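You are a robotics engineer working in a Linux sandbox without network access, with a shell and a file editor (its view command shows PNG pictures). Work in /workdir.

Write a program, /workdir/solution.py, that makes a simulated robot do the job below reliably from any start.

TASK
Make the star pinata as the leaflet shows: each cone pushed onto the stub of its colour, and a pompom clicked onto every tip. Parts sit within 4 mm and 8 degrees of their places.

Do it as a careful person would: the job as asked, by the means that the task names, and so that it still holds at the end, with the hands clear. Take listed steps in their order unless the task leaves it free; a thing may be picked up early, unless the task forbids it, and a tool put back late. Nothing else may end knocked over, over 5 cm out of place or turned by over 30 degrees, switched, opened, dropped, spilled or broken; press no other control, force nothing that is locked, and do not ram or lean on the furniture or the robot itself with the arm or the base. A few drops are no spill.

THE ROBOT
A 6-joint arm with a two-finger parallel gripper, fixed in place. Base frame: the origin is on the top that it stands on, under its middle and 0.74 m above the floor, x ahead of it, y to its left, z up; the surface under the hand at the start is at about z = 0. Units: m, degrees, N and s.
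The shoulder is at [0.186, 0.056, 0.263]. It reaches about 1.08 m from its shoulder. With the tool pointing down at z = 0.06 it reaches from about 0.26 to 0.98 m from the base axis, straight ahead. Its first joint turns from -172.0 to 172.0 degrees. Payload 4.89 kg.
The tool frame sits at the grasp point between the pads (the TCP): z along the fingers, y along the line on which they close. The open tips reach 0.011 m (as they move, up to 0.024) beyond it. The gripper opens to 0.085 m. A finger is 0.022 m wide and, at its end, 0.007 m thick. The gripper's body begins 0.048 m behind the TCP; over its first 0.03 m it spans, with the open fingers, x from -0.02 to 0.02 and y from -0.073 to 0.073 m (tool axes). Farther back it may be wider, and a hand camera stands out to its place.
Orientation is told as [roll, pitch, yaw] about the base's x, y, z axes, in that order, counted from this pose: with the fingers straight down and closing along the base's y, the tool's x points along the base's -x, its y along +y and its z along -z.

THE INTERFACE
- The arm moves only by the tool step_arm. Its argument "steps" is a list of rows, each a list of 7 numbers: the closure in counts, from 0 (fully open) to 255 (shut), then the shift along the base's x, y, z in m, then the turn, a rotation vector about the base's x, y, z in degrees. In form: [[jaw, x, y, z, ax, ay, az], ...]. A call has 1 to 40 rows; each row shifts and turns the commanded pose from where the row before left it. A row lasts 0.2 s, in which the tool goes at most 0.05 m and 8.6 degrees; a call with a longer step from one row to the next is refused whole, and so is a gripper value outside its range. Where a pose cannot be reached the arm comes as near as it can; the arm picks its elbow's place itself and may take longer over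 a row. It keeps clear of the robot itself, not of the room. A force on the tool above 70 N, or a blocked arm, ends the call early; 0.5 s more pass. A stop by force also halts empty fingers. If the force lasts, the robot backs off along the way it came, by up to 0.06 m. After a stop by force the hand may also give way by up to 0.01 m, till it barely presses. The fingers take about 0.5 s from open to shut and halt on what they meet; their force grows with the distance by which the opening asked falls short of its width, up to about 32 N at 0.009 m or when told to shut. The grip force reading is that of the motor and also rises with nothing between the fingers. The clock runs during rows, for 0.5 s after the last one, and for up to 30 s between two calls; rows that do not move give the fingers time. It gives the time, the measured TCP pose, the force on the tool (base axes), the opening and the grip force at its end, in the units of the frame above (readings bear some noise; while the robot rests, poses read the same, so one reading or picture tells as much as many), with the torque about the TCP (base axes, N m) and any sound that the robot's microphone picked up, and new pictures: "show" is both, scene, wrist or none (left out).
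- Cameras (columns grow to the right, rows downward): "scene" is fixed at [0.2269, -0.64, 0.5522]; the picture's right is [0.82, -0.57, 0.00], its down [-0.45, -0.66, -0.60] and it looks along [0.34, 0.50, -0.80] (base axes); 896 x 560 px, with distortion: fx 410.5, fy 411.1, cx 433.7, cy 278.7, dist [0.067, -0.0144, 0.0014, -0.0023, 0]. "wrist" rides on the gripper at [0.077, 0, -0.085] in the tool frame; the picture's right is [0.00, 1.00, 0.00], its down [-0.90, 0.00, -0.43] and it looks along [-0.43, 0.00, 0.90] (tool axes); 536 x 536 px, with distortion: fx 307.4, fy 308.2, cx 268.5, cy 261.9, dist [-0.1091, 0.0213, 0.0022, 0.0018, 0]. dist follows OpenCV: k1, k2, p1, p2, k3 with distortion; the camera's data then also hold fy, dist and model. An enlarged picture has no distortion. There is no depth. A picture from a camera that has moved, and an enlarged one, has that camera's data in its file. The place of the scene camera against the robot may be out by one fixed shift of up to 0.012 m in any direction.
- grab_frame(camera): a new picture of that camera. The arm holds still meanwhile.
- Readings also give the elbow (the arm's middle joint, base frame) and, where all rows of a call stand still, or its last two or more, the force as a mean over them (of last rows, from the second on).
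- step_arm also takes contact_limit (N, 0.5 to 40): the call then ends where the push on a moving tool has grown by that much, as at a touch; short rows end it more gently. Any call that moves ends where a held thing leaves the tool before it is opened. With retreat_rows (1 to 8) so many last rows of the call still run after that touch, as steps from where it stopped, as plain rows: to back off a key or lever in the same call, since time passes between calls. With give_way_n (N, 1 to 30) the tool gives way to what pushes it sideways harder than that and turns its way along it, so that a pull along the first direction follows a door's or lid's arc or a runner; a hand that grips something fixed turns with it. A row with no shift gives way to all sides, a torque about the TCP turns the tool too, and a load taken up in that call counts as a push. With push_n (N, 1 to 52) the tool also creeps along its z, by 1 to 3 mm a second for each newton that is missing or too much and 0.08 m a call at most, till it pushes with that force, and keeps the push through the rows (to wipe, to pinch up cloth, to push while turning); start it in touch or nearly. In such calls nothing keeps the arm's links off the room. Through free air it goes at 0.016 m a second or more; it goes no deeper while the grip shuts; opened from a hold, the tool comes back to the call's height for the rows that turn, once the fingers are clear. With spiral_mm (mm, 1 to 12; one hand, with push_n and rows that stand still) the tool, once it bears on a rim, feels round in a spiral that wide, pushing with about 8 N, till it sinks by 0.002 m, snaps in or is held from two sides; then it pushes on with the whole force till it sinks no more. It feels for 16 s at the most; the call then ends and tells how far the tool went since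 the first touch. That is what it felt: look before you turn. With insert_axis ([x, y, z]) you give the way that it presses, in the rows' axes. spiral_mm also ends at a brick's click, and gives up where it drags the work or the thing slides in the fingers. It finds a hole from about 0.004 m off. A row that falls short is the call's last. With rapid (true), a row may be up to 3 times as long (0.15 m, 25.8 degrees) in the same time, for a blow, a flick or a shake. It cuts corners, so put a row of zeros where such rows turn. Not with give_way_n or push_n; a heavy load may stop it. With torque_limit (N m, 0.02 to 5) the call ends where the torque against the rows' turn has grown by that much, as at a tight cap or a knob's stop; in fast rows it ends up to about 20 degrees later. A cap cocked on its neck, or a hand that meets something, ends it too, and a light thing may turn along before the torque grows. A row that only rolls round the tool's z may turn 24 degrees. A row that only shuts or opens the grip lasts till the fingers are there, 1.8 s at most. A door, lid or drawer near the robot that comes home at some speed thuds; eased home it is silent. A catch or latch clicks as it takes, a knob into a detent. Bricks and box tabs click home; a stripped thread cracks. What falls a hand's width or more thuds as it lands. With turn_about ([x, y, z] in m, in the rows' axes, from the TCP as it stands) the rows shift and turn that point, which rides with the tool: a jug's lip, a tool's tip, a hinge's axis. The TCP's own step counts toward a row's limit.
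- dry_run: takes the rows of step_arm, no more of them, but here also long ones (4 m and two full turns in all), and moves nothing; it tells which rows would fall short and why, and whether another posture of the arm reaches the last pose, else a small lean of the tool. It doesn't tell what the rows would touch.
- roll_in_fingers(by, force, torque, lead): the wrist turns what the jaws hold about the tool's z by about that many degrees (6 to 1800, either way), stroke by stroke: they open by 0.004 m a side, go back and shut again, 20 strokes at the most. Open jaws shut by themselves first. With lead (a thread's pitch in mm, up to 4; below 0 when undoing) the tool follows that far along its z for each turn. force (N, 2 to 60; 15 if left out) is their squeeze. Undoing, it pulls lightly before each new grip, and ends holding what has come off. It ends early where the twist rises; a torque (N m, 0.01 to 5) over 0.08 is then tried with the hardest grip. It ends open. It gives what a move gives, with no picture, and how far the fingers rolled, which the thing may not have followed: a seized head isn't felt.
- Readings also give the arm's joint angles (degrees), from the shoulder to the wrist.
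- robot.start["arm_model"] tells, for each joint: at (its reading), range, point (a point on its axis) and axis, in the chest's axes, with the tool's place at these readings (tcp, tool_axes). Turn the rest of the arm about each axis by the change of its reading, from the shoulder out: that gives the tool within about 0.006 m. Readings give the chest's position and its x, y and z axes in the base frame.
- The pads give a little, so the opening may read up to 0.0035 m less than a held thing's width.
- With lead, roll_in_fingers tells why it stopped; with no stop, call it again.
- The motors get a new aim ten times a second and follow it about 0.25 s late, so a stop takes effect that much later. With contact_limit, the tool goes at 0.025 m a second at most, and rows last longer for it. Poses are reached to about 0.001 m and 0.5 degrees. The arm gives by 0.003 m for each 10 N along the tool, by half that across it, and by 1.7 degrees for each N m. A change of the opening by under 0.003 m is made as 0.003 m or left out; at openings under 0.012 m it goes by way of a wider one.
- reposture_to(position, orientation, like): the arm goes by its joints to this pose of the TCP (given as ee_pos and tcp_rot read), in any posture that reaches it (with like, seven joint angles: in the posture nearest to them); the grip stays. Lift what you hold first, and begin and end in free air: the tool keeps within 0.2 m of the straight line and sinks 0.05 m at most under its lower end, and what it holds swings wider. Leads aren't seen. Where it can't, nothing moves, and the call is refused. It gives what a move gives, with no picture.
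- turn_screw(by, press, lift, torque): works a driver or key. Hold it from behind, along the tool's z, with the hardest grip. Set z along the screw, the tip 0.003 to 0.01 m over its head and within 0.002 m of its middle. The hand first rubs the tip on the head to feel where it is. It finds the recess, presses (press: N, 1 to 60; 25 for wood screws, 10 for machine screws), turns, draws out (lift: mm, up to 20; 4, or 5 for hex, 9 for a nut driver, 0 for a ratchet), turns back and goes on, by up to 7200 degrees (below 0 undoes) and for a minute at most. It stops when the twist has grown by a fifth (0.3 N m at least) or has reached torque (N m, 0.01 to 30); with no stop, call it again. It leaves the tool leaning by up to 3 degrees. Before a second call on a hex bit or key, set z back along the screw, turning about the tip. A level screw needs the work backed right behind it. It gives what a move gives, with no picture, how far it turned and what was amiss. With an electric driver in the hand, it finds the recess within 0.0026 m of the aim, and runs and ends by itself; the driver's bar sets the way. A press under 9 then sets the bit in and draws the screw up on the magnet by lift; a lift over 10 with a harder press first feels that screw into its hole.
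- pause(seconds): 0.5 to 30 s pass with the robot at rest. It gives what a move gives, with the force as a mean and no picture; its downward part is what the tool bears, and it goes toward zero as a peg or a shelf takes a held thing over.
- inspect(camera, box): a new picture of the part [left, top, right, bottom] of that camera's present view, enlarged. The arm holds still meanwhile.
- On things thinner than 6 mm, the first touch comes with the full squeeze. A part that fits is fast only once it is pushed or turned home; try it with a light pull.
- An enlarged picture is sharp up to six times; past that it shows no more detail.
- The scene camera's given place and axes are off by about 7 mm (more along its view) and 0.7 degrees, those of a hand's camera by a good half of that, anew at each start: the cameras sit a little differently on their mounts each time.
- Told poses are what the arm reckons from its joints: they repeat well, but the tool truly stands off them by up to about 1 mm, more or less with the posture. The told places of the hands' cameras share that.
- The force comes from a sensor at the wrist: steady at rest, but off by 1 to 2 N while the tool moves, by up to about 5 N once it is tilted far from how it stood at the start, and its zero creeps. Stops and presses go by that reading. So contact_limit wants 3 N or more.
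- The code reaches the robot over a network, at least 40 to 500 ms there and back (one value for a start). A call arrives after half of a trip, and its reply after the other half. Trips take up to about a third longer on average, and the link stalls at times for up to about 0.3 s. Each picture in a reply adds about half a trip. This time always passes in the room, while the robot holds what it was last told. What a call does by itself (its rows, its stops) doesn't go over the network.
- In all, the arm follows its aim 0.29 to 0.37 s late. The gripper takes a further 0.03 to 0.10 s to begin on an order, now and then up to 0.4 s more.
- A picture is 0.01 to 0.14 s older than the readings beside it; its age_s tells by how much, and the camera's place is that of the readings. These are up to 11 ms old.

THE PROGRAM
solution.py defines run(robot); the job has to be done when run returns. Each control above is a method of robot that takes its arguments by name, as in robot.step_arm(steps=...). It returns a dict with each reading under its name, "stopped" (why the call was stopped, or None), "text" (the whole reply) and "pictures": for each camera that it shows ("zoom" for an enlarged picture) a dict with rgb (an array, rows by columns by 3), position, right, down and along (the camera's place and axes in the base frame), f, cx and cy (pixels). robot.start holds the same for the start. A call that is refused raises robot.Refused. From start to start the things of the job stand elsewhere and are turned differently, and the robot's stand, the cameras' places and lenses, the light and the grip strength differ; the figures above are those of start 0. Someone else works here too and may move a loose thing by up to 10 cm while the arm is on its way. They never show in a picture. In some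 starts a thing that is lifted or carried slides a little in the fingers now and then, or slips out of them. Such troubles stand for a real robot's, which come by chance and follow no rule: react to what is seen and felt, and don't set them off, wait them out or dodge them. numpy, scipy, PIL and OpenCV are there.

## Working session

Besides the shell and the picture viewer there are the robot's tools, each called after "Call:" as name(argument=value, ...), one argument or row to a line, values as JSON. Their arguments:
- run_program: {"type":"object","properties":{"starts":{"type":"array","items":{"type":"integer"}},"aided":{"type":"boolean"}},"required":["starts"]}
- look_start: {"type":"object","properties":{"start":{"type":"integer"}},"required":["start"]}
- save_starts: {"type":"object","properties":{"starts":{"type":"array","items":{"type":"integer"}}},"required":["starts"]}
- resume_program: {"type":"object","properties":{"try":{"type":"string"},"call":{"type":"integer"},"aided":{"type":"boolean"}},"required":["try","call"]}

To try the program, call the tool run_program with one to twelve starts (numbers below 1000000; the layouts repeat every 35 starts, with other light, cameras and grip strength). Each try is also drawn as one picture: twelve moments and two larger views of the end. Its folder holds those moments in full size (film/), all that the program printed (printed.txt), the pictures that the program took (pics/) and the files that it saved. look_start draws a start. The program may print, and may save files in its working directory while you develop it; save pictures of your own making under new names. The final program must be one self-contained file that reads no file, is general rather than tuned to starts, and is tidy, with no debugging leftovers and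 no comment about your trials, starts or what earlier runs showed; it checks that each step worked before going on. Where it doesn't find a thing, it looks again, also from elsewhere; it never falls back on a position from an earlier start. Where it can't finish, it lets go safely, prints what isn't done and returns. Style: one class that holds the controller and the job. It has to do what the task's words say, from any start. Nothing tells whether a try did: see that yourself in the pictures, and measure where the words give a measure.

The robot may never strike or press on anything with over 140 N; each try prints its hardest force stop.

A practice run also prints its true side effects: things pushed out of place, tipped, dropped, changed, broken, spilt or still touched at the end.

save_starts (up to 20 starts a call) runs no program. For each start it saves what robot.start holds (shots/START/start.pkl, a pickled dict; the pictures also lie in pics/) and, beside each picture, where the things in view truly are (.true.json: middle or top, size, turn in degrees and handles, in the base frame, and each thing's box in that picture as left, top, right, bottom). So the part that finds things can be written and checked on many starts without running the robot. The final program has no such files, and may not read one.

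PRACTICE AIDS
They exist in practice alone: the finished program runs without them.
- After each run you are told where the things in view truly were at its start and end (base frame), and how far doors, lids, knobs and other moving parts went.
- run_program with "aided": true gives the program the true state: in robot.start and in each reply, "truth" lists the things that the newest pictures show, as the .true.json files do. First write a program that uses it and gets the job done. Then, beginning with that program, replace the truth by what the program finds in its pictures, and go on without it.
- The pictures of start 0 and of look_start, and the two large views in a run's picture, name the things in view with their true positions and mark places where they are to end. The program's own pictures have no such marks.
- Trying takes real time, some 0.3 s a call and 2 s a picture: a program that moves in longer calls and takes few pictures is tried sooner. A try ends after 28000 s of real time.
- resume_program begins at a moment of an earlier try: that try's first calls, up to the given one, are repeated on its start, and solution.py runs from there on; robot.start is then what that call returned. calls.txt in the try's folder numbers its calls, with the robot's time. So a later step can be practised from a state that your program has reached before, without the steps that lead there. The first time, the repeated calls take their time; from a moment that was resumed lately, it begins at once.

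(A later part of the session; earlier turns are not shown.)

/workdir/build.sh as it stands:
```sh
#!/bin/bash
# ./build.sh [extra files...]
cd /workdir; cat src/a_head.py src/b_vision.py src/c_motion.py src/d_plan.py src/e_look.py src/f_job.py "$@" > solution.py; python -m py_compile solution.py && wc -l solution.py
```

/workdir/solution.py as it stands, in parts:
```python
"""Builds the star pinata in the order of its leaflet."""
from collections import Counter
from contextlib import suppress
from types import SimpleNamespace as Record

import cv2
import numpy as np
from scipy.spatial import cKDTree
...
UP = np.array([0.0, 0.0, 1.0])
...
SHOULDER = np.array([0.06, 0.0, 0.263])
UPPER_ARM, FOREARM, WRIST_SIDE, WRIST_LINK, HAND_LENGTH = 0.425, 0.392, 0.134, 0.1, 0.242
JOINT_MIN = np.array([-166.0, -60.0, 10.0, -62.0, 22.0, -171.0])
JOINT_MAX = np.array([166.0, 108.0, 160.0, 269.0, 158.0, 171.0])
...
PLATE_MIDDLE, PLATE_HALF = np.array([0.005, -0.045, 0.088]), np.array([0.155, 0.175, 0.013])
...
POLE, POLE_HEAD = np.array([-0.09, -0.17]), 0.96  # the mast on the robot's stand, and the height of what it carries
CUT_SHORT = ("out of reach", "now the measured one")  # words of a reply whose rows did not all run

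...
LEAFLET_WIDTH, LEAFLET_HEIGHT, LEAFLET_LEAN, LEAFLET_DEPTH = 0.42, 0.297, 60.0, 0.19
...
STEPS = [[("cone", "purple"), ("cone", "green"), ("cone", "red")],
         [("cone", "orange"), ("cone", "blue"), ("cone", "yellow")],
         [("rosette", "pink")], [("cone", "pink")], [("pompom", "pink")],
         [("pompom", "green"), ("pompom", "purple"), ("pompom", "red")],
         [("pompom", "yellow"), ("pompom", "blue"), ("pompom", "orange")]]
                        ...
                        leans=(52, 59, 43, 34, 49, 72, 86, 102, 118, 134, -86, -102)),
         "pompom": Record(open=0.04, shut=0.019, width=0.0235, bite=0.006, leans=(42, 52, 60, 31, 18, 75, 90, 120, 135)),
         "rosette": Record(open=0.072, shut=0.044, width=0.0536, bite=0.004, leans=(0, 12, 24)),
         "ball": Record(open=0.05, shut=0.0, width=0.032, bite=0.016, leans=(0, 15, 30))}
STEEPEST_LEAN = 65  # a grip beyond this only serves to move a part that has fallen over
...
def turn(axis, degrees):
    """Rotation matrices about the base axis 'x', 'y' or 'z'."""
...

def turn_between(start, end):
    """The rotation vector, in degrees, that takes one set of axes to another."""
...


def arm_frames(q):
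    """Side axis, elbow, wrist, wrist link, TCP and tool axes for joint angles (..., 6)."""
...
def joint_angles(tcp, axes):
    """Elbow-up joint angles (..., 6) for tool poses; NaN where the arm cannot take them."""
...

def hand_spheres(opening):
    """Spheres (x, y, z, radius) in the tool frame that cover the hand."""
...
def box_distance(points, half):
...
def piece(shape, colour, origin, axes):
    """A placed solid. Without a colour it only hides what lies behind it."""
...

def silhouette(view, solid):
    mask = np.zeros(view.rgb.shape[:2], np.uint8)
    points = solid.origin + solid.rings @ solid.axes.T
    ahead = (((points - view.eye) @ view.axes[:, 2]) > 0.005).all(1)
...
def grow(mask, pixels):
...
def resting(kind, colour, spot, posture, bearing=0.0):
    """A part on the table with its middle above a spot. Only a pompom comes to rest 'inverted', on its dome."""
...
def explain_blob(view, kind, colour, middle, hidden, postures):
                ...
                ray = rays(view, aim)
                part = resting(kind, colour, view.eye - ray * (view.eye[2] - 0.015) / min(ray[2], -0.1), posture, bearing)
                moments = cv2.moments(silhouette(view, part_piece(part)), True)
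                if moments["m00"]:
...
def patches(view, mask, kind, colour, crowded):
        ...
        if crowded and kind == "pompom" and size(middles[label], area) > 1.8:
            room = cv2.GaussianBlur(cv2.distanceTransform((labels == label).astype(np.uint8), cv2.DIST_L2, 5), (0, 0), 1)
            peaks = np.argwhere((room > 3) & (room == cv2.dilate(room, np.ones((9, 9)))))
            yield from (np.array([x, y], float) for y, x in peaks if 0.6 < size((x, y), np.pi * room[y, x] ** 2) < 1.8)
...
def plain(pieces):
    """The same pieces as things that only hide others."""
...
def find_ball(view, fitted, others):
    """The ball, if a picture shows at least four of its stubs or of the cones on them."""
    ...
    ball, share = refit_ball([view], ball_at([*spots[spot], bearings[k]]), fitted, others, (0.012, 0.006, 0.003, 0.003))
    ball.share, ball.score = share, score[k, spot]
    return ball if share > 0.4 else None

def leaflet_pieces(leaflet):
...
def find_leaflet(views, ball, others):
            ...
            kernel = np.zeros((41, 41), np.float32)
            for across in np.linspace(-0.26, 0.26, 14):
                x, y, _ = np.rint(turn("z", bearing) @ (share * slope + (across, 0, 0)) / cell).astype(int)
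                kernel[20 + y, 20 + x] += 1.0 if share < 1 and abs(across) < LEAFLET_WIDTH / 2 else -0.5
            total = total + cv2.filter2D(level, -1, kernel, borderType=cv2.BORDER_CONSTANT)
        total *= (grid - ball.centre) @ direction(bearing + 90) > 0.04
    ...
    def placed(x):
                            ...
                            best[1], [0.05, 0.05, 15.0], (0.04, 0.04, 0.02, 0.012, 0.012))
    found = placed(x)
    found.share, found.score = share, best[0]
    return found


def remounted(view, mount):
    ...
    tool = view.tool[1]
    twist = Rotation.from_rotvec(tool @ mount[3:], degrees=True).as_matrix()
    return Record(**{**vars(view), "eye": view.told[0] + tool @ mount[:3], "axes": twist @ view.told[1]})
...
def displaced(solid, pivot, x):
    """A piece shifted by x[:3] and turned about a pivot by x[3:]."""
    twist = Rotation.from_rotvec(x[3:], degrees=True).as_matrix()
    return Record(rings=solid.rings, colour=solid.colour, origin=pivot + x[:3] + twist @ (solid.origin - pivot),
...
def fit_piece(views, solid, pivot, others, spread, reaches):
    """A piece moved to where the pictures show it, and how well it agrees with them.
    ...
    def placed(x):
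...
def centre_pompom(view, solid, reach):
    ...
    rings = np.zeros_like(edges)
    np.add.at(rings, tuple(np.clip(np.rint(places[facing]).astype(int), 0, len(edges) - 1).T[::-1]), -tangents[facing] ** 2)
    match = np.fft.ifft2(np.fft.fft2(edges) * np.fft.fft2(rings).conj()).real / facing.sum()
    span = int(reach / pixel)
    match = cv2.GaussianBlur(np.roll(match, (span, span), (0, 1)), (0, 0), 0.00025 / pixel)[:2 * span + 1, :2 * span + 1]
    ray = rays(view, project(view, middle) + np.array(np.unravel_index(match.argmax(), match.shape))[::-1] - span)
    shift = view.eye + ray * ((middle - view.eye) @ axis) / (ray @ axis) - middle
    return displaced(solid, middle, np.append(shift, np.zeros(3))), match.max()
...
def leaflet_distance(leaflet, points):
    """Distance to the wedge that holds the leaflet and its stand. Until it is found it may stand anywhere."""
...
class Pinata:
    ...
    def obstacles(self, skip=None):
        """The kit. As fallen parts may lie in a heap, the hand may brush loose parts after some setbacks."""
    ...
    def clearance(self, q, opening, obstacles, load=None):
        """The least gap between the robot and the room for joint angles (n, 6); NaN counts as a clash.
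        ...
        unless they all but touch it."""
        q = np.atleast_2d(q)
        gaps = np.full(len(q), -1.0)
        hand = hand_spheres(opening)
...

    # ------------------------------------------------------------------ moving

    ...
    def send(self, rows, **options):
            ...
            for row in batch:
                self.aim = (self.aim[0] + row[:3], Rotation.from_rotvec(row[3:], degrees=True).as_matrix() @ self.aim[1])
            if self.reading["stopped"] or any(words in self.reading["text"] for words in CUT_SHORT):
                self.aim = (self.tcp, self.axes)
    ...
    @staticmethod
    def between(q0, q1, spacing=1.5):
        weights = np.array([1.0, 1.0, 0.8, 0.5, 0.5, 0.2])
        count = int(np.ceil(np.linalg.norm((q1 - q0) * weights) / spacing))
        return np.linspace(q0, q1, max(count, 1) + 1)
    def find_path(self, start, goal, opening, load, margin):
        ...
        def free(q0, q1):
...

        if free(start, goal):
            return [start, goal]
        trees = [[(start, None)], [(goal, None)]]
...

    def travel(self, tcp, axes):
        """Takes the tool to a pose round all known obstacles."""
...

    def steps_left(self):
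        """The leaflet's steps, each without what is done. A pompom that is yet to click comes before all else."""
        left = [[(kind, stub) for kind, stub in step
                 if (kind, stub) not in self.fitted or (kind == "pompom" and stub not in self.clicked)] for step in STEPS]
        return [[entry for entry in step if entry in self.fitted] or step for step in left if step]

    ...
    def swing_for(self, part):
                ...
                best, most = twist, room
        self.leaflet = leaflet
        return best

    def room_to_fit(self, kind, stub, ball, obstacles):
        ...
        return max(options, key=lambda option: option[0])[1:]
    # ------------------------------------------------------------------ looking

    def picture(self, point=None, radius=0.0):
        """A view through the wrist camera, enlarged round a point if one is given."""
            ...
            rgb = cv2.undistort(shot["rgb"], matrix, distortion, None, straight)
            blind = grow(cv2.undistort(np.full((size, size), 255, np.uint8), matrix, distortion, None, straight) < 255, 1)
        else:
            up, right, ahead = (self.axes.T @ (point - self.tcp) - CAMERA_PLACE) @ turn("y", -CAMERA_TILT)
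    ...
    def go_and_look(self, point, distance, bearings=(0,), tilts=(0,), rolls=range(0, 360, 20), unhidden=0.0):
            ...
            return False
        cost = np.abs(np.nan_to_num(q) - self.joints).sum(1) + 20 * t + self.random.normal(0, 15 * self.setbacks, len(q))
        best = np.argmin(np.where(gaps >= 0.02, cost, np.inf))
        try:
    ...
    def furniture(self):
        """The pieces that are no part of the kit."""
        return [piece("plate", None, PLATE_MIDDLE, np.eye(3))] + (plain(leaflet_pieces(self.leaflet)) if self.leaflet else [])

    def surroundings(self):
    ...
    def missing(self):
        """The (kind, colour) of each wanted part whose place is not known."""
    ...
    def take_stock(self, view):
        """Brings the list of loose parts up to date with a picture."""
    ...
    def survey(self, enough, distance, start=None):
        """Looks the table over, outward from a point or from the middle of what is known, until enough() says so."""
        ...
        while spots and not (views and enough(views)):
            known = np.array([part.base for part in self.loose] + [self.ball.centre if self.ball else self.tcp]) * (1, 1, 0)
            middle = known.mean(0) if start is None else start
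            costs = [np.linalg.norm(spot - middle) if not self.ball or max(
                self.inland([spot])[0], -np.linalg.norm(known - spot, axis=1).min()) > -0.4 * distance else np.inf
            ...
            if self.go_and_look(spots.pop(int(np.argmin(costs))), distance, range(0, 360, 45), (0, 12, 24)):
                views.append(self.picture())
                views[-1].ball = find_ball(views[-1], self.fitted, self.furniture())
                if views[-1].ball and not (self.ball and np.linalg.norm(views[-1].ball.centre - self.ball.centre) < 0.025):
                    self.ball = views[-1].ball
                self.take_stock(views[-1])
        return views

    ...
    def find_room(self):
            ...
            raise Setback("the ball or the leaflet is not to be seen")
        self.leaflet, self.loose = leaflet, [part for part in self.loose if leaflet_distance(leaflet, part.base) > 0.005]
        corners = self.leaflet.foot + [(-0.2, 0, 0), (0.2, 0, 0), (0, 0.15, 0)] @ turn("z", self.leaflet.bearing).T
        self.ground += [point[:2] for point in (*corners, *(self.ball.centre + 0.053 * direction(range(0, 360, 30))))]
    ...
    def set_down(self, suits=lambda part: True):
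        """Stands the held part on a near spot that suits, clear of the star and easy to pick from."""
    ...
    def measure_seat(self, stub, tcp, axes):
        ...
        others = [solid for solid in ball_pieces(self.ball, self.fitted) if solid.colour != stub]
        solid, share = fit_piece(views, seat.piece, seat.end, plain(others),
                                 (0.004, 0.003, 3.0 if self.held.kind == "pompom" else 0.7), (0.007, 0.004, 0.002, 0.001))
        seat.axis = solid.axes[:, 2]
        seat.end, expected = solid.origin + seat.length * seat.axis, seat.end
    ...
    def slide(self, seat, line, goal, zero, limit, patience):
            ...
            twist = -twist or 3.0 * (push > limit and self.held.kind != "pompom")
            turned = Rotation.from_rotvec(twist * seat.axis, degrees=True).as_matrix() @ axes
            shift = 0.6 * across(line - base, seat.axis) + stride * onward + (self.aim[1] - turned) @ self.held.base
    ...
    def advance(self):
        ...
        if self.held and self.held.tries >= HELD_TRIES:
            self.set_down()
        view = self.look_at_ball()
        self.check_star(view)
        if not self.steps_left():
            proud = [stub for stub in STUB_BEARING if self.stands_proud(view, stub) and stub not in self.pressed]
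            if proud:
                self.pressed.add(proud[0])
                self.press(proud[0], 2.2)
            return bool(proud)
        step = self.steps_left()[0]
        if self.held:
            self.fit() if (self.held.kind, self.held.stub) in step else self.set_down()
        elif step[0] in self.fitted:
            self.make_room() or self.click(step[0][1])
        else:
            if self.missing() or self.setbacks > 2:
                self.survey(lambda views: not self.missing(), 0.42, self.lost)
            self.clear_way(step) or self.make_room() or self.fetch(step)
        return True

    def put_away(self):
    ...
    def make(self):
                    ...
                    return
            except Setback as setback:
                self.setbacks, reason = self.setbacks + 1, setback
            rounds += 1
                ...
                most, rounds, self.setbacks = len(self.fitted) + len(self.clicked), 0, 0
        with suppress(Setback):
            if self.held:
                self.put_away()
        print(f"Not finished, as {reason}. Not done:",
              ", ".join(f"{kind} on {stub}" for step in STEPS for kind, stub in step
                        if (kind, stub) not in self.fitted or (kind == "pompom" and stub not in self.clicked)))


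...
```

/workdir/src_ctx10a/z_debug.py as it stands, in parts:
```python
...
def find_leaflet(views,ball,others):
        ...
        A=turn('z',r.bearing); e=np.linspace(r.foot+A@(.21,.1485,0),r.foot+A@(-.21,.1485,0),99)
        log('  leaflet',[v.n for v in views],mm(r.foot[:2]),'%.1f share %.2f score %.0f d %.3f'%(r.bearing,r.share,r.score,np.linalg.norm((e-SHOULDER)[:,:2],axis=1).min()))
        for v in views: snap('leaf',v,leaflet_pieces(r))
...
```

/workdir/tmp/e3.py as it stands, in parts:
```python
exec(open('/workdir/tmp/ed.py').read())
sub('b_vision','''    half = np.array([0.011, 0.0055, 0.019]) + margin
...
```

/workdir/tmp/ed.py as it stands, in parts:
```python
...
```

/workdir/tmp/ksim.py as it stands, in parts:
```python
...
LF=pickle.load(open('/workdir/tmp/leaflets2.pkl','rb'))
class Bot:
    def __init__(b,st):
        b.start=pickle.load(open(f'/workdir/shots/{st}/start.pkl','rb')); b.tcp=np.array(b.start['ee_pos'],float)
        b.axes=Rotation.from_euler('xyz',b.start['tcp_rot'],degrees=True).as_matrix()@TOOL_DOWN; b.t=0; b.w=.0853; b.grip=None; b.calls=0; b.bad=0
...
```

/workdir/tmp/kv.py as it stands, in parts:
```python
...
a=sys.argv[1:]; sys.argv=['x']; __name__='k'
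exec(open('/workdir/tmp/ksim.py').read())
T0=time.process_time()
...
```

```bash
cd /workdir && cat > tmp/edit_tidy.py <<'E'
exec(open('/workdir/tmp/ed.py').read())
sub('a_head','''"""Builds the star pinata in the order of its leaflet."""
''','''"""Builds the star pinata in the order of its leaflet.

The wrist camera finds the ball, the leaflet and the parts by fitting models of them to its pictures. Each part is
measured in the fingers, and its stub or pin just before it goes on; then it is slid on by feel. A picture of the
ball after each step, and the sound of each click, tell what is done. What has gone wrong is done again.
"""
''')
sub('a_head','''         "pompom": Record(open=0.04, shut=0.019, width=0.0235, bite=0.006, leans=(42, 52, 60, 31, 18, 75, 90, 120, 135)),
''','''         "pompom": Record(open=0.04, shut=0.019, width=0.0235, bite=0.006,
                          leans=(42, 52, 60, 31, 18, 75, 90, 120, 135)),
''')
sub('a_head','''CUT_SHORT = (''','''UPPER_ARM_END, FOREARM_END, WRIST_END = 11, 18, 28  # how many of the arm's spheres reach up to these places
CUT_SHORT = (''')
sub('a_head','''def hand_spheres(opening):''','''def arm_spheres(q):
    """The middles (n, WRIST_END, 3) and the radii of spheres that cover the arm, for joint angles (n, 6)."""
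    side, elbow, wrist, link, tcp, axes = arm_frames(q)
    arm = [(SHOULDER + 0.14 * side, 0.08), (elbow + 0.13 * side, 0.075), (elbow + 0.02 * side, 0.07)]
    arm += [(SHOULDER + 0.138 * side + t * (elbow - SHOULDER), 0.062) for t in np.linspace(0.2, 0.9, 8)]
    arm += [(elbow + 0.007 * side + t * (wrist - elbow), 0.05) for t in np.linspace(0.2, 0.9, 7)]
    arm += [(wrist + t * side, 0.049) for t in (-0.018, 0.02, 0.06)]
    arm += [(wrist + WRIST_SIDE * side + t * link, 0.048) for t in (-0.022, 0.01, 0.05)]
    arm += [(tcp - t * axes[..., 2], 0.047) for t in (0.264, 0.235, 0.2, 0.17)]
    return np.stack([middle for middle, _ in arm], 1), [radius for _, radius in arm]


def gaps_to_robot(points, radii):
    """How far the spheres of the arm and the hand keep from the robot's stand and from the links before them."""
    pole = np.linalg.norm(points[..., :2] - POLE, axis=-1)
    gaps = np.minimum(pole - 0.04, np.maximum(pole - 0.3, POLE_HEAD - points[..., 2]))
    outer = np.s_[:, FOREARM_END - 3:]
    far = points[outer]
    column = np.maximum(np.linalg.norm(far[..., :2] - SHOULDER[:2], axis=-1) - 0.087, far[..., 2] - 0.345)
    pedestal = np.maximum(np.linalg.norm(far[..., :2], axis=-1) - 0.125, far[..., 2] - 0.08)
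    gaps[outer] = np.minimum.reduce([gaps[outer], box_distance(far - PLATE_MIDDLE, PLATE_HALF), column, pedestal])
    for first, link, margin in ((FOREARM_END, np.s_[:UPPER_ARM_END], 0.007),
                                (WRIST_END, np.s_[UPPER_ARM_END:FOREARM_END], 0.0)):
        apart = np.linalg.norm(points[:, first:, None] - points[:, None, link], axis=-1) - radii[link] - margin
        gaps[:, first:] = np.minimum(gaps[:, first:], apart.min(-1))
    return gaps - radii


def hand_spheres(opening):''')
between('c_motion','''        q = np.atleast_2d(q)
        gaps = np.full(len(q), -1.0)''','''    # ------------------------------------------------------------------ moving''','''        q, hand = np.atleast_2d(q), hand_spheres(opening)
        fingers, held = WRIST_END + np.flatnonzero(hand[:, 2] > -0.042), np.s_[WRIST_END + len(hand):]
        hand = hand if load is None else np.vstack([hand, load])
        gaps, valid = np.full(len(q), -1.0), np.flatnonzero(~np.isnan(q).any(1))
        for chunk in filter(len, np.array_split(valid, len(valid) // 200 + 1)):
            (points, radii), (tcp, axes) = arm_spheres(q[chunk]), arm_frames(q[chunk])[4:]
            points = np.concatenate([points, tcp[:, None] + hand[:, :3] @ axes.transpose(0, 2, 1)], 1)
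            radii = np.concatenate([radii, hand[:, 3]])
            squares = ((points ** 2).sum(-1)[..., None] + (obstacles[:, :3] ** 2).sum(-1)
                       - 2 * points @ obstacles[:, :3].T)
            kit = (np.sqrt(np.maximum(squares, 0)) - obstacles[:, 3]).min(-1) - radii
            kit[:, fingers] += 0.008
            paper = leaflet_distance(self.leaflet, points) - radii
            paper[:, 0], paper[:, 3:5] = 1.0, paper[:, 3:5] + (0.025, 0.012)  # free_shoulder sees to the shoulder
            table = points[..., 2] - radii
            table[:, fingers] = np.where(table[:, fingers] > 0.0005, 1.0, table[:, fingers] - 0.0005)
            table[:, held] = 1.0
            gaps[chunk] = np.minimum.reduce([kit, paper, table, gaps_to_robot(points, radii)]).min(1)
        return gaps

''')
sub('c_motion','''                self.aim = (self.aim[0] + row[:3], Rotation.from_rotvec(row[3:], degrees=True).as_matrix() @ self.aim[1])
''','''                self.aim = (self.aim[0] + row[:3], turn_by(row[3:]) @ self.aim[1])
''')
sub('a_head','''def turn_between(start, end):''','''def turn_by(vector):
    """The rotation matrix of a rotation vector in degrees."""
    return Rotation.from_rotvec(vector, degrees=True).as_matrix()


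def turn_between(start, end):''')
sub('b_vision','Rotation.from_rotvec(tool @ mount[3:], degrees=True).as_matrix()','turn_by(tool @ mount[3:])')
sub('b_vision','Rotation.from_rotvec(x[3:], degrees=True).as_matrix()','turn_by(x[3:])')
sub('f_job','Rotation.from_rotvec(twist * seat.axis, degrees=True).as_matrix()','turn_by(twist * seat.axis)')
between('c_motion','''        if free(start, goal):
            return [start, goal]''','''    def travel(self, tcp, axes):''','''        def roomy(q):
            return -80 < q[1] + q[2] - q[3] < 80 and self.clearance(q, opening, obstacles, load)[0] >= margin

        if free(start, goal):
            return [start, goal]
        trees = [self.retreats(start, free), self.retreats(goal, free)]
        for q in self.trail[::-1]:
            parent = next((k for k in range(len(trees[0]))[::-1] if free(trees[0][k][0], q)), None)
            trees[0] += [] if parent is None else [(q, parent)]
        link = self.link_trees(trees, free, roomy)
        return link and self.shortened(self.to_root(trees[0], link[0])[::-1] + self.to_root(trees[1], link[1]), free)

    @staticmethod
    def retreats(root, free):
        """A tree of (joint angles, index of the parent) that leads from a posture up and back."""
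        tree, (tcp, axes) = [(root, None)], arm_frames(root)[4:]
        for rise in (0.05, 0.1, 0.16, 0.24):
            for back in (0.0, 0.06):
                q = joint_angles(tcp + rise * UP - back * axes[:, 2], axes)
                if not np.isnan(q).any() and free(root, q):
                    tree.append((q, 0))
        return tree

    @staticmethod
    def to_root(tree, index):
        path = []
        while index is not None:
            q, index = tree[index]
            path.append(q)
        return path

    def link_trees(self, trees, free, roomy):
        """Grows two trees by random postures until they meet. Returns the indices at which they do, or None."""
        for i, j in sorted(np.ndindex(len(trees[0]), len(trees[1])), key=sum):
            if free(trees[0][i][0], trees[1][j][0]):
                return i, j
        roots = np.array([tree[0][0] for tree in trees])
        low, high = np.maximum(roots.min(0) - 45, JOINT_MIN), np.minimum(roots.max(0) + 45, JOINT_MAX)
        for q in filter(roomy, (self.random.uniform(low, high) for _ in range(1200))):
            link = []
            for tree in trees:
                nearest = np.argsort([np.abs(node - q)[:5].sum() for node, _ in tree])[:3]
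                parent = next((int(i) for i in nearest if free(tree[i][0], q)), None)
                if parent is not None:
                    tree.append((q, parent))
                    link.append(len(tree) - 1)
            if len(link) == 2:
                return link
        return None

    def shortened(self, path, free):
        """A path with its corners cut and without needless waypoints."""
        for _ in range(25):
            if len(path) < 3:
                break
            i, j = sorted(self.random.choice(len(path) - 1, 2, replace=False))
            a, b = (path[k] + self.random.random() * (path[k + 1] - path[k]) for k in (i, j))
            if free(a, b):
                path = path[:i + 1] + [a, b] + path[j + 1:]
        kept = [0]
        while kept[-1] < len(path) - 1:
            kept.append(next((j for j in range(len(path) - 1, kept[-1] + 1, -1) if free(path[kept[-1]], path[j])),
                             kept[-1] + 1))
        return [path[k] for k in kept]

''')
sub('c_motion','''    def between(q0, q1, spacing=1.5):
''','''    def between(q0, q1, spacing=1.5):
        """Joint angles in even steps from one posture to another."""
''')
# vision
sub('b_vision','''def silhouette(view, solid):
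''','''def silhouette(view, solid):
    """The pixels that a piece covers."""
''')
sub('b_vision','''                part = resting(kind, colour, view.eye - ray * (view.eye[2] - 0.015) / min(ray[2], -0.1), posture, bearing)
''','''                spot = view.eye - ray * (view.eye[2] - 0.015) / min(ray[2], -0.1)
                part = resting(kind, colour, spot, posture, bearing)
''')
sub('b_vision','''            room = cv2.GaussianBlur(cv2.distanceTransform((labels == label).astype(np.uint8), cv2.DIST_L2, 5), (0, 0), 1)
''','''            room = cv2.distanceTransform((labels == label).astype(np.uint8), cv2.DIST_L2, 5)
            room = cv2.GaussianBlur(room, (0, 0), 1)
''')
sub('b_vision','''    np.add.at(rings, tuple(np.clip(np.rint(places[facing]).astype(int), 0, len(edges) - 1).T[::-1]), -tangents[facing] ** 2)
''','''    columns, rows = np.clip(np.rint(places[facing]).astype(int), 0, len(edges) - 1).T
    np.add.at(rings, (rows, columns), -tangents[facing] ** 2)
''')
sub('b_vision','''    match = cv2.GaussianBlur(np.roll(match, (span, span), (0, 1)), (0, 0), 0.00025 / pixel)[:2 * span + 1, :2 * span + 1]
''','''    match = cv2.GaussianBlur(np.roll(match, (span, span), (0, 1)), (0, 0), 0.00025 / pixel)
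    match = match[:2 * span + 1, :2 * span + 1]
''')
sub('b_vision','''    ball.share, ball.score = share, score[k, spot]
''','')
sub('b_vision','''    found = placed(x)
    found.share, found.score = share, best[0]
    return found
''','''    return Record(**vars(placed(x)), share=share)
''')
sub('b_vision','''            for across in np.linspace(-0.26, 0.26, 14):
                x, y, _ = np.rint(turn("z", bearing) @ (share * slope + (across, 0, 0)) / cell).astype(int)
                kernel[20 + y, 20 + x] += 1.0 if share < 1 and abs(across) < LEAFLET_WIDTH / 2 else -0.5
''','''            for aside in np.linspace(-0.26, 0.26, 14):
                x, y, _ = np.rint(turn("z", bearing) @ (share * slope + (aside, 0, 0)) / cell).astype(int)
                kernel[20 + y, 20 + x] += 1.0 if share < 1 and abs(aside) < LEAFLET_WIDTH / 2 else -0.5
''')
# plan
sub('d_plan','''    def steps_left(self):
        """The leaflet's steps, each without what is done. A pompom that is yet to click comes before all else."""
        left = [[(kind, stub) for kind, stub in step
                 if (kind, stub) not in self.fitted or (kind == "pompom" and stub not in self.clicked)] for step in STEPS]
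''','''    def done(self, kind, stub):
        return (kind, stub) in self.fitted and (kind != "pompom" or stub in self.clicked)

    def steps_left(self):
        """The leaflet's steps, each without what is done. A pompom that is yet to click comes before all else."""
        left = [[entry for entry in step if not self.done(*entry)] for step in STEPS]
''')
# look
sub('e_look','''            blind = grow(cv2.undistort(np.full((size, size), 255, np.uint8), matrix, distortion, None, straight) < 255, 1)
''','''            white = np.full((size, size), 255, np.uint8)
            blind = grow(cv2.undistort(white, matrix, distortion, None, straight) < 255, 1)
''')
sub('e_look','''        cost = np.abs(np.nan_to_num(q) - self.joints).sum(1) + 20 * t + self.random.normal(0, 15 * self.setbacks, len(q))
''','''        cost = (np.abs(np.nan_to_num(q) - self.joints).sum(1) + 20 * t
                + self.random.normal(0, 15 * self.setbacks, len(q)))
''')
sub('e_look','''        return [piece("plate", None, PLATE_MIDDLE, np.eye(3))] + (plain(leaflet_pieces(self.leaflet)) if self.leaflet else [])
''','''        plate = piece("plate", None, PLATE_MIDDLE, np.eye(3))
        return [plate] + (plain(leaflet_pieces(self.leaflet)) if self.leaflet else [])
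''')
sub('e_look','''            known = np.array([part.base for part in self.loose] + [self.ball.centre if self.ball else self.tcp]) * (1, 1, 0)
''','''            known = np.array([part.base for part in self.loose] + [self.ball.centre if self.ball else self.tcp])
            known[:, 2] = 0.0
''')
sub('e_look','''                views.append(self.picture())
                views[-1].ball = find_ball(views[-1], self.fitted, self.furniture())
                if views[-1].ball and not (self.ball and np.linalg.norm(views[-1].ball.centre - self.ball.centre) < 0.025):
                    self.ball = views[-1].ball
                self.take_stock(views[-1])
''','''                view = self.picture()
                view.ball = find_ball(view, self.fitted, self.furniture())
                if view.ball and not (self.ball and np.linalg.norm(view.ball.centre - self.ball.centre) < 0.025):
                    self.ball = view.ball
                self.take_stock(view)
                views.append(view)
''')
sub('e_look','''        self.leaflet, self.loose = leaflet, [part for part in self.loose if leaflet_distance(leaflet, part.base) > 0.005]
''','''        self.leaflet = leaflet
        self.loose = [part for part in self.loose if leaflet_distance(leaflet, part.base) > 0.005]
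''')
sub('e_look','''    # ------------------------------------------------------------------ looking
''','''
    # ------------------------------------------------------------------ looking
''')
# job
sub('f_job','''        solid, share = fit_piece(views, seat.piece, seat.end, plain(others),
                                 (0.004, 0.003, 3.0 if self.held.kind == "pompom" else 0.7), (0.007, 0.004, 0.002, 0.001))
''','''        spread = (0.004, 0.003, 3.0 if self.held.kind == "pompom" else 0.7)
        solid, share = fit_piece(views, seat.piece, seat.end, plain(others), spread, (0.007, 0.004, 0.002, 0.001))
''')
sub('f_job','''            self.fit() if (self.held.kind, self.held.stub) in step else self.set_down()
        elif step[0] in self.fitted:
            self.make_room() or self.click(step[0][1])
        else:
            if self.missing() or self.setbacks > 2:
                self.survey(lambda views: not self.missing(), 0.42, self.lost)
            self.clear_way(step) or self.make_room() or self.fetch(step)
        return True
''','''            self.set_down()
        elif step[0] in self.fitted:
            if not self.make_room():
                self.click(step[0][1])
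        else:
            if self.missing() or self.setbacks > 2:
                self.survey(lambda _: not self.missing(), 0.42, self.lost)
            if not (self.clear_way(step) or self.make_room()):
                self.fetch(step)
        return True
''')
sub('f_job','''        if self.held:
            self.set_down()
        elif step[0]''','''        if self.held and (self.held.kind, self.held.stub) in step:
            self.fit()
        elif self.held:
            self.set_down()
        elif step[0]''')
sub('f_job','''            except Setback as setback:
''','''            except (Setback, self.robot.Refused) as setback:
''')
sub('f_job','''        with suppress(Setback):
''','''        with suppress(Setback, self.robot.Refused):
''')
sub('f_job','''        print(f"Not finished, as {reason}. Not done:",
              ", ".join(f"{kind} on {stub}" for step in STEPS for kind, stub in step
                        if (kind, stub) not in self.fitted or (kind == "pompom" and stub not in self.clicked)))
''','''        undone = [f"{kind} on {stub}" for step in STEPS for kind, stub in step if not self.done(kind, stub)]
        print(f"Not finished, as {reason}. Not done: {', '.join(undone) or 'the last check'}.")
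''')
sub('z_debug',"'%.1f share %.2f score %.0f d %.3f'%(r.bearing,r.share,r.score,","'%.1f share %.2f d %.3f'%(r.bearing,r.share,")
E
python tmp/edit_tidy.py && ./build.sh && python tmp/lint.py && grep -n -B3 -A1 "# -------" solution.py | grep -v "^--" | cut -c1-90 | head -40
```

```text
1999 solution.py
unused top ['run']
attrs never read []
unused methods []
unused methods ['__init__']
no doc ['__init__']
long funcs []
long lines []
910-        self.overshoot, self.swung, self.setbacks, self.sounds = 0.006, 0.0, 0, ""
911-        self.random = np.random.default_rng(0)
912-
913:    # ------------------------------------------------------------------ the room
914-
941-            gaps[chunk] = np.minimum.reduce([kit, paper, table, gaps_to_robot(points, 
942-        return gaps
943-
944:    # ------------------------------------------------------------------ moving
945-
1134-            raise Setback("the arm was stopped on its way")
1135-
1136-
1137:    # ------------------------------------------------------------------ choosing pos
1138-
1338-            raise Setback(f"no {kind} can be reached")
1339-        return max(options, key=lambda option: option[0])[1:]
1340-
1341:    # ------------------------------------------------------------------ looking
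1342-
1570-                return close
1571-        raise Setback("the ball is not to be seen")
1572-
1573:    # ------------------------------------------------------------------ handling
1574-
1897-            awkward += due
1898-        return any(self.free(part) for part in awkward)
1899-
1900:    # ------------------------------------------------------------------ the job
1901-
```

```bash
cd /workdir && python - <<'E'
s=open('src/d_plan.py').read(); c=open('src/c_motion.py').read()
open('src/c_motion.py','w').write(c.rstrip('\n')+'\n'); open('src/d_plan.py','w').write('\n'+s.lstrip('\n'))
k=open('tmp/ksim.py').read()
if 'Refused' not in k: open('tmp/ksim.py','w').write(k.replace('class Bot:\n','class Bot:\n    class Refused(Exception): pass\n'))
E
./build.sh; export OMP_NUM_THREADS=1 OPENBLAS_NUM_THREADS=1; cat > tmp/t_equiv.py <<'E'
import pickle,glob,numpy as np,time
from types import SimpleNamespace as R
A,B={}, {}
exec(open('/workdir/tmp/sol_before_tidy.py').read(),A); exec(open('/workdir/solution.py').read(),B)
rng=np.random.default_rng(1); worst=0; same=0; n=0
for f in sorted(glob.glob('/workdir/runs/051_start6[24]/s*.pkl'))[1::9]:
    d=pickle.load(open(f,'rb')); S=[]
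    for M in (A,B):
        s=M['Pinata'].__new__(M['Pinata']); vars(s).update(pickle.load(open(f,'rb'))); s.random=np.random.default_rng(3); S.append(s)
    q=rng.uniform(A['JOINT_MIN'],A['JOINT_MAX'],(3000,6)); q[::7]=np.nan
    load=A['part_spheres']('cone',np.zeros(3),np.array([.6,0,.8]))
    for ld in (None,load):
        g=[s.clearance(q,.04,s.obstacles(),ld) for s in S]; worst=max(worst,np.abs(g[0]-g[1]).max())
    good=q[(g[0]>.03)&(np.abs(q[:,1]+q[:,2]-q[:,3])<70)][:4]
    for a,b in zip(good,good[1:]):
        P=[s.find_path(a,b,.04,None,.025) for s in S]; n+=1
        same+= (P[0] is None and P[1] is None) or (P[0] is not None and P[1] is not None and len(P[0])==len(P[1]) and np.allclose(P[0],P[1]))
        print(P[0] and len(P[0]),P[1] and len(P[1]),end='; ')
print('\nworst',worst,'same',same,'of',n)
E
time python tmp/t_equiv.py
```

```text
1998 solution.py
2 2; 2 2; 2 2; 2 2; 3 3; 2 2; 2 2; 2 2; 3 3; 5 5; 4 4; 4 4; 2 2; 2 2; 5 5; 2 2; 2 2; 2 2; 
worst 1.3877787807814457e-17 same 18 of 18
real	0m15.478s
user	0m15.064s
sys	0m0.310s
```

```bash
cd /workdir && cat tmp/drop.py; cat > tmp/proud.py <<'E'

# experiment: pull one side cone out by its pompom before the last check, to exercise press()
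_adv2=Pinata.advance
def advance(s):
    if not s.steps_left() and not getattr(s,'pulled',0):
        s.pulled=1
        try:
            s.look_at_ball(); best=None
            for stub in STUB_BEARING:
                for held in grips_for('pompom')[:3]:
                    w=s.ways_to_fit(held,stub,s.ball,s.obstacles(stub))
                    if best is None or w.gaps.max()>best[0].gaps.max(): best=(w,stub)
            tcp,axes=s.best_way(best[0]); seat=seat_of(s.ball,'pompom',best[1]); tcp=tcp-seat.depth*seat.axis
            log('INJECT pull',best[1]); s.opening=.04; s.travel(tcp-.04*axes[:,2],axes); s.settle(tcp,axes); s.set_fingers(.019)
            s.glide(s.aim[0]+.006*stub_end(s.ball,best[1])[1],pace=.001); log('pull force',s.rest()); s.let_go(.04)
        except Setback: pass
    return _adv2(s)
Pinata.advance=advance
E
./build.sh src/z_debug.py tmp/drop.py tmp/proud.py; cp -r src src_ctx10b
```

```text
# ---- practice only: lets a few carried parts fall, to exercise the recovery
DROPS={'cone':1,'pompom':3,'rosette':1}; DRNG=np.random.default_rng(int(time.time()))
_ga=Proxy.__getattr__
def ga(p,k):
    f=_ga(p,k)
    if k!='step_arm': return f
    def g(steps,**a):
        s=ME[0]
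        if s.held and len(steps)>=8 and DROPS[s.held.kind] and DRNG.random()<0.13:
            DROPS[s.held.kind]-=1; n=int(DRNG.integers(2,len(steps)-2)); j=steps[0][0]
            r=f(steps=steps[:n]+[[j-35,*steps[n][1:]],[j-35,0,0,0,0,0,0],[j-35,0,0,0,0,0,0],[j,0,0,0,0,0,0]],**a); log('INJECTED DROP',s.held.kind,s.held.colour,r['ee_pos'],r.get('heard'))
            r['stopped']='the held thing left the tool'; return r
        return f(steps=steps,**a)
    return g
Proxy.__getattr__=ga
2159 solution.py
```

Call:
run_program(
  starts=[5,9,16,17,11],
  aided=true,
)

```text
start 5: the program ran to its end; ended at 2908 s after 1704 calls; force stops 0; side effects: pn pink on the floor; picture: runs/052_start5/film.png
truly, at the start (base frame, m): pinata ball middle [0.509, -0.278, 0.092], turned 1.0 degrees; red cone middle [0.696, -0.375, 0.05], turned -133.0 degrees; yellow cone middle [0.178, -0.318, 0.05], turned 144.0 degrees; blue cone middle [0.896, -0.427, 0.05], turned -102.0 degrees; orange cone middle [0.603, -0.45, 0.05], turned -83.0 degrees; green cone middle [0.901, -0.331, 0.05], turned -9.0 degrees; purple cone middle [0.38, -0.409, 0.05], turned -166.0 degrees; pink cone middle [0.439, -0.161, 0.05], turned -31.0 degrees; gold rosette middle [0.326, -0.332, 0.005], turned 94.0 degrees; white pompom middle [0.359, -0.255, 0.013], turned 164.0 degrees; white pompom middle [0.264, -0.41, 0.013], turned 153.0 degrees; white pompom middle [0.343, -0.138, 0.013], turned -161.0 degrees; white pompom middle [0.644, -0.14, 0.013], turned 115.0 degrees; white pompom middle [0.818, -0.282, 0.013], turned -63.0 degrees; white pompom middle [0.636, -0.365, 0.013], turned -21.0 degrees; white pompom middle [0.548, -0.093, 0.013], turned -87.0 degrees
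truly, at the end (base frame, m): pinata ball middle [0.544, -0.374, 0.096], turned -1.0 degrees; red cone middle [0.647, -0.4, 0.072], turned -9.0 degrees; yellow cone middle [0.627, -0.339, 0.157], turned 136.0 degrees; blue cone middle [0.529, -0.338, 0.196], turned -51.0 degrees; orange cone middle [0.453, -0.397, 0.15], turned -6.0 degrees; green cone middle [0.475, -0.451, 0.064], turned 26.0 degrees; purple cone middle [0.573, -0.457, 0.032], turned -2.0 degrees; pink cone middle [-0.075, -0.474, -0.726], turned 91.0 degrees; gold rosette middle [0.559, -0.427, 0.135], turned 102.0 degrees; white pompom middle [0.358, -0.201, 0.013], turned 159.0 degrees; white pompom middle [0.264, -0.41, 0.013], turned 153.0 degrees; white pompom middle [0.4, -0.105, 0.013], turned -155.0 degrees; white pompom middle [0.644, -0.14, 0.013], turned 115.0 degrees; white pompom middle [0.818, -0.282, 0.013], turned -63.0 degrees; white pompom middle [0.548, -0.093, 0.013], turned -87.0 degrees
Not finished, as the ball is not to be seen. Not done: cone on pink, pompom on pink, pompom on green, pompom on purple, pompom on red, pompom on yellow, pompom on blue, pompom on orange.
fitted 7 clicked 0 setbacks 16 pics 481 cpu 155

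start 9: the program ran to its end; ended at 2671 s after 1303 calls; force stops 0; side effects: none; picture: runs/052_start9/film.png
truly, at the start (base frame, m): pinata ball middle [0.534, -0.27, 0.092], turned -176.0 degrees; red cone middle [0.476, -0.476, 0.05], turned -122.0 degrees; yellow cone middle [0.363, -0.213, 0.05], turned -33.0 degrees; blue cone middle [0.744, -0.364, 0.05], turned -5.0 degrees; orange cone middle [0.228, -0.479, 0.05], turned -47.0 degrees; green cone middle [0.668, -0.388, 0.05], turned -25.0 degrees; purple cone middle [0.245, -0.321, 0.05], turned 158.0 degrees; pink cone middle [0.521, -0.395, 0.05], turned -136.0 degrees; gold rosette middle [0.257, -0.249, 0.005], turned -94.0 degrees; white pompom middle [0.351, -0.48, 0.013], turned 63.0 degrees; white pompom middle [0.392, -0.297, 0.013], turned 158.0 degrees; white pompom middle [0.153, -0.402, 0.013], turned 102.0 degrees; white pompom middle [0.6, -0.132, 0.013], turned -35.0 degrees; white pompom middle [0.872, -0.42, 0.013], turned -88.0 degrees; white pompom middle [0.774, -0.144, 0.013], turned -30.0 degrees; white pompom middle [0.649, -0.2, 0.013], turned 56.0 degrees
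truly, at the end (base frame, m): pinata ball middle [0.509, -0.255, 0.092], turned -177.0 degrees; red cone middle [0.403, -0.26, 0.117], turned -87.0 degrees; yellow cone middle [0.461, -0.35, 0.117], turned 158.0 degrees; blue cone middle [0.566, -0.343, 0.117], turned -133.0 degrees; orange cone middle [0.615, -0.25, 0.117], turned 109.0 degrees; green cone middle [0.557, -0.161, 0.117], turned -27.0 degrees; purple cone middle [0.452, -0.166, 0.117], turned 174.0 degrees; pink cone middle [0.521, -0.395, 0.05], turned -136.0 degrees; gold rosette middle [0.453, -0.227, 0.136], turned -66.0 degrees; white pompom middle [0.351, -0.48, 0.013], turned 63.0 degrees; white pompom middle [0.392, -0.297, 0.013], turned 158.0 degrees; white pompom middle [0.153, -0.402, 0.013], turned 102.0 degrees; white pompom middle [0.6, -0.132, 0.013], turned -35.0 degrees; white pompom middle [0.872, -0.42, 0.013], turned -88.0 degrees; white pompom middle [0.774, -0.144, 0.013], turned -30.0 degrees; white pompom middle [0.649, -0.2, 0.013], turned 56.0 degrees
Not finished, as no rosette can be reached. Not done: rosette on pink, cone on pink, pompom on pink, pompom on green, pompom on purple, pompom on red, pompom on yellow, pompom on blue, pompom on orange.
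fitted 6 clicked 0 setbacks 14 pics 353 cpu 244

start 16: the program ran to its end; ended at 1819 s after 1024 calls; force stops 0; side effects: none; picture: runs/052_start16/film.png
truly, at the start (base frame, m): pinata ball middle [0.415, -0.338, 0.092], turned 149.0 degrees; red cone middle [0.574, -0.418, 0.05], turned 93.0 degrees; yellow cone middle [-0.084, -0.368, 0.05], turned 59.0 degrees; blue cone middle [0.627, -0.339, 0.05], turned 79.0 degrees; orange cone middle [0.154, -0.479, 0.05], turned -121.0 degrees; green cone middle [0.59, -0.123, 0.05], turned 59.0 degrees; purple cone middle [0.141, -0.372, 0.05], turned -26.0 degrees; pink cone middle [0.485, -0.159, 0.05], turned -169.0 degrees; gold rosette middle [0.313, -0.136, 0.005], turned 56.0 degrees; white pompom middle [0.264, -0.401, 0.013], turned 68.0 degrees; white pompom middle [0.041, -0.417, 0.013], turned -102.0 degrees; white pompom middle [0.066, -0.462, 0.013], turned 77.0 degrees; white pompom middle [0.565, -0.217, 0.013], turned 115.0 degrees; white pompom middle [0.802, -0.454, 0.013], turned 3.0 degrees; white pompom middle [0.621, -0.226, 0.013], turned 57.0 degrees; white pompom middle [0.841, -0.316, 0.013], turned 51.0 degrees
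truly, at the end (base frame, m): pinata ball middle [0.416, -0.338, 0.092], turned 170.0 degrees; red cone middle [0.313, -0.321, 0.118], turned -61.0 degrees; yellow cone middle [0.349, -0.418, 0.119], turned 143.0 degrees; blue cone middle [0.453, -0.437, 0.117], turned 8.0 degrees; orange cone middle [0.52, -0.357, 0.118], turned 81.0 degrees; green cone middle [0.483, -0.257, 0.117], turned -40.0 degrees; purple cone middle [0.381, -0.239, 0.117], turned -62.0 degrees; pink cone middle [0.485, -0.159, 0.05], turned -169.0 degrees; gold rosette middle [0.411, -0.376, 0.143], turned 65.0 degrees; white pompom middle [0.264, -0.401, 0.013], turned 68.0 degrees; white pompom middle [0.041, -0.417, 0.013], turned -102.0 degrees; white pompom middle [0.066, -0.462, 0.013], turned 77.0 degrees; white pompom middle [0.565, -0.217, 0.013], turned 115.0 degrees; white pompom middle [0.802, -0.454, 0.013], turned 3.0 degrees; white pompom middle [0.621, -0.226, 0.013], turned 57.0 degrees; white pompom middle [0.841, -0.316, 0.013], turned 51.0 degrees
Not finished, as no rosette can be reached. Not done: rosette on pink, cone on pink, pompom on pink, pompom on green, pompom on purple, pompom on red, pompom on yellow, pompom on blue, pompom on orange.
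fitted 6 clicked 0 setbacks 17 pics 280 cpu 133

start 17: the program ran to its end; ended at 1795 s after 1267 calls; force stops 0; side effects: none; picture: runs/052_start17/film.png
truly, at the start (base frame, m): pinata ball middle [0.414, 0.103, 0.092], turned 56.0 degrees; red cone middle [0.653, 0.052, 0.05], turned 24.0 degrees; yellow cone middle [0.417, -0.263, 0.05], turned 155.0 degrees; blue cone middle [0.83, 0.49, 0.05], turned 150.0 degrees; orange cone middle [0.529, -0.099, 0.05], turned -46.0 degrees; green cone middle [1.008, 0.39, 0.05], turned -159.0 degrees; purple cone middle [0.304, -0.339, 0.05], turned 141.0 degrees; pink cone middle [0.669, 0.236, 0.05], turned -156.0 degrees; gold rosette middle [0.345, -0.139, 0.005], turned -33.0 degrees; white pompom middle [0.654, -0.19, 0.013], turned -150.0 degrees; white pompom middle [0.65, -0.067, 0.013], turned -53.0 degrees; white pompom middle [0.199, 0.073, 0.013], turned -79.0 degrees; white pompom middle [0.898, 0.171, 0.013], turned -131.0 degrees; white pompom middle [0.745, 0.201, 0.013], turned 132.0 degrees; white pompom middle [0.772, 0.081, 0.013], turned 3.0 degrees; white pompom middle [0.643, 0.16, 0.013], turned 48.0 degrees
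truly, at the end (base frame, m): pinata ball middle [0.498, 0.029, 0.092], turned 42.0 degrees; red cone middle [0.575, 0.1, 0.117], turned 143.0 degrees; yellow cone middle [0.475, 0.132, 0.117], turned 23.0 degrees; blue cone middle [0.398, 0.062, 0.117], turned 11.0 degrees; orange cone middle [0.419, -0.042, 0.117], turned -44.0 degrees; green cone middle [0.521, -0.078, 0.116], turned 21.0 degrees; purple cone middle [0.598, -0.003, 0.117], turned -61.0 degrees; pink cone middle [0.498, 0.029, 0.213], turned -173.0 degrees; gold rosette middle [0.497, 0.029, 0.159], turned 12.0 degrees; white pompom middle [0.532, -0.128, 0.12], turned 13.0 degrees; white pompom middle [0.648, -0.017, 0.123], turned -117.0 degrees; white pompom middle [0.498, 0.029, 0.264], turned -17.0 degrees; white pompom middle [0.463, 0.182, 0.124], turned -159.0 degrees; white pompom middle [0.613, 0.135, 0.123], turned 120.0 degrees; white pompom middle [0.381, -0.076, 0.123], turned 117.0 degrees; white pompom middle [0.349, 0.079, 0.124], turned 77.0 degrees
fitted 15 clicked 7 setbacks 7 pics 236 cpu 165

start 11: the program ran to its end; ended at 868 s after 487 calls; force stops 0; side effects: none; picture: runs/052_start11/film.png
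truly, at the start (base frame, m): pinata ball middle [0.327, -0.604, 0.092], turned -47.0 degrees; red cone middle [0.119, -0.294, 0.05], turned -21.0 degrees; yellow cone middle [0.496, -0.9, 0.05], turned 54.0 degrees; blue cone middle [0.325, -0.085, 0.05], turned 101.0 degrees; orange cone middle [0.307, -0.757, 0.05], turned 148.0 degrees; green cone middle [0.226, -0.388, 0.05], turned 24.0 degrees; purple cone middle [0.349, -0.874, 0.05], turned 33.0 degrees; pink cone middle [0.321, -0.337, 0.05], turned 92.0 degrees; gold rosette middle [0.249, -0.858, 0.005], turned -85.0 degrees; white pompom middle [0.53, -0.429, 0.013], turned 147.0 degrees; white pompom middle [0.476, -0.656, 0.013], turned -119.0 degrees; white pompom middle [0.408, -0.466, 0.013], turned 65.0 degrees; white pompom middle [0.332, -0.427, 0.013], turned -169.0 degrees; white pompom middle [0.447, -0.4, 0.013], turned -28.0 degrees; white pompom middle [0.461, -0.325, 0.013], turned -41.0 degrees
truly, at the end (base frame, m): pinata ball middle [0.367, -0.541, 0.092], turned -37.0 degrees; red cone middle [0.45, -0.604, 0.119], turned 94.0 degrees; yellow cone middle [0.496, -0.9, 0.05], turned 54.0 degrees; orange cone middle [0.307, -0.757, 0.05], turned 148.0 degrees; green cone middle [0.235, -0.268, 0.014], turned 54.0 degrees; purple cone middle [0.354, -0.646, 0.117], turned 7.0 degrees; pink cone middle [0.321, -0.337, 0.05], turned 92.0 degrees; gold rosette middle [0.249, -0.858, 0.005], turned -85.0 degrees; white pompom middle [0.264, -0.967, 0.013], turned -70.0 degrees; white pompom middle [0.53, -0.429, 0.013], turned 147.0 degrees; white pompom middle [0.448, -0.733, 0.013], turned -110.0 degrees; white pompom middle [0.408, -0.466, 0.013], turned 65.0 degrees; white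 pompom middle [0.332, -0.427, 0.013], turned -169.0 degrees; white pompom middle [0.447, -0.4, 0.013], turned -28.0 degrees; white pompom middle [0.461, -0.325, 0.013], turned -41.0 degrees; leaflet middle [0.029, -0.565, 0.133], turned 90.0 degrees
Not finished, as the hand was stopped on its way in. Not done: cone on green, cone on orange, cone on blue, cone on yellow, rosette on pink, cone on pink, pompom on pink, pompom on green, pompom on purple, pompom on red, pompom on yellow, pompom on blue, pompom on orange.
fitted 2 clicked 0 setbacks 14 pics 118 cpu 53
```

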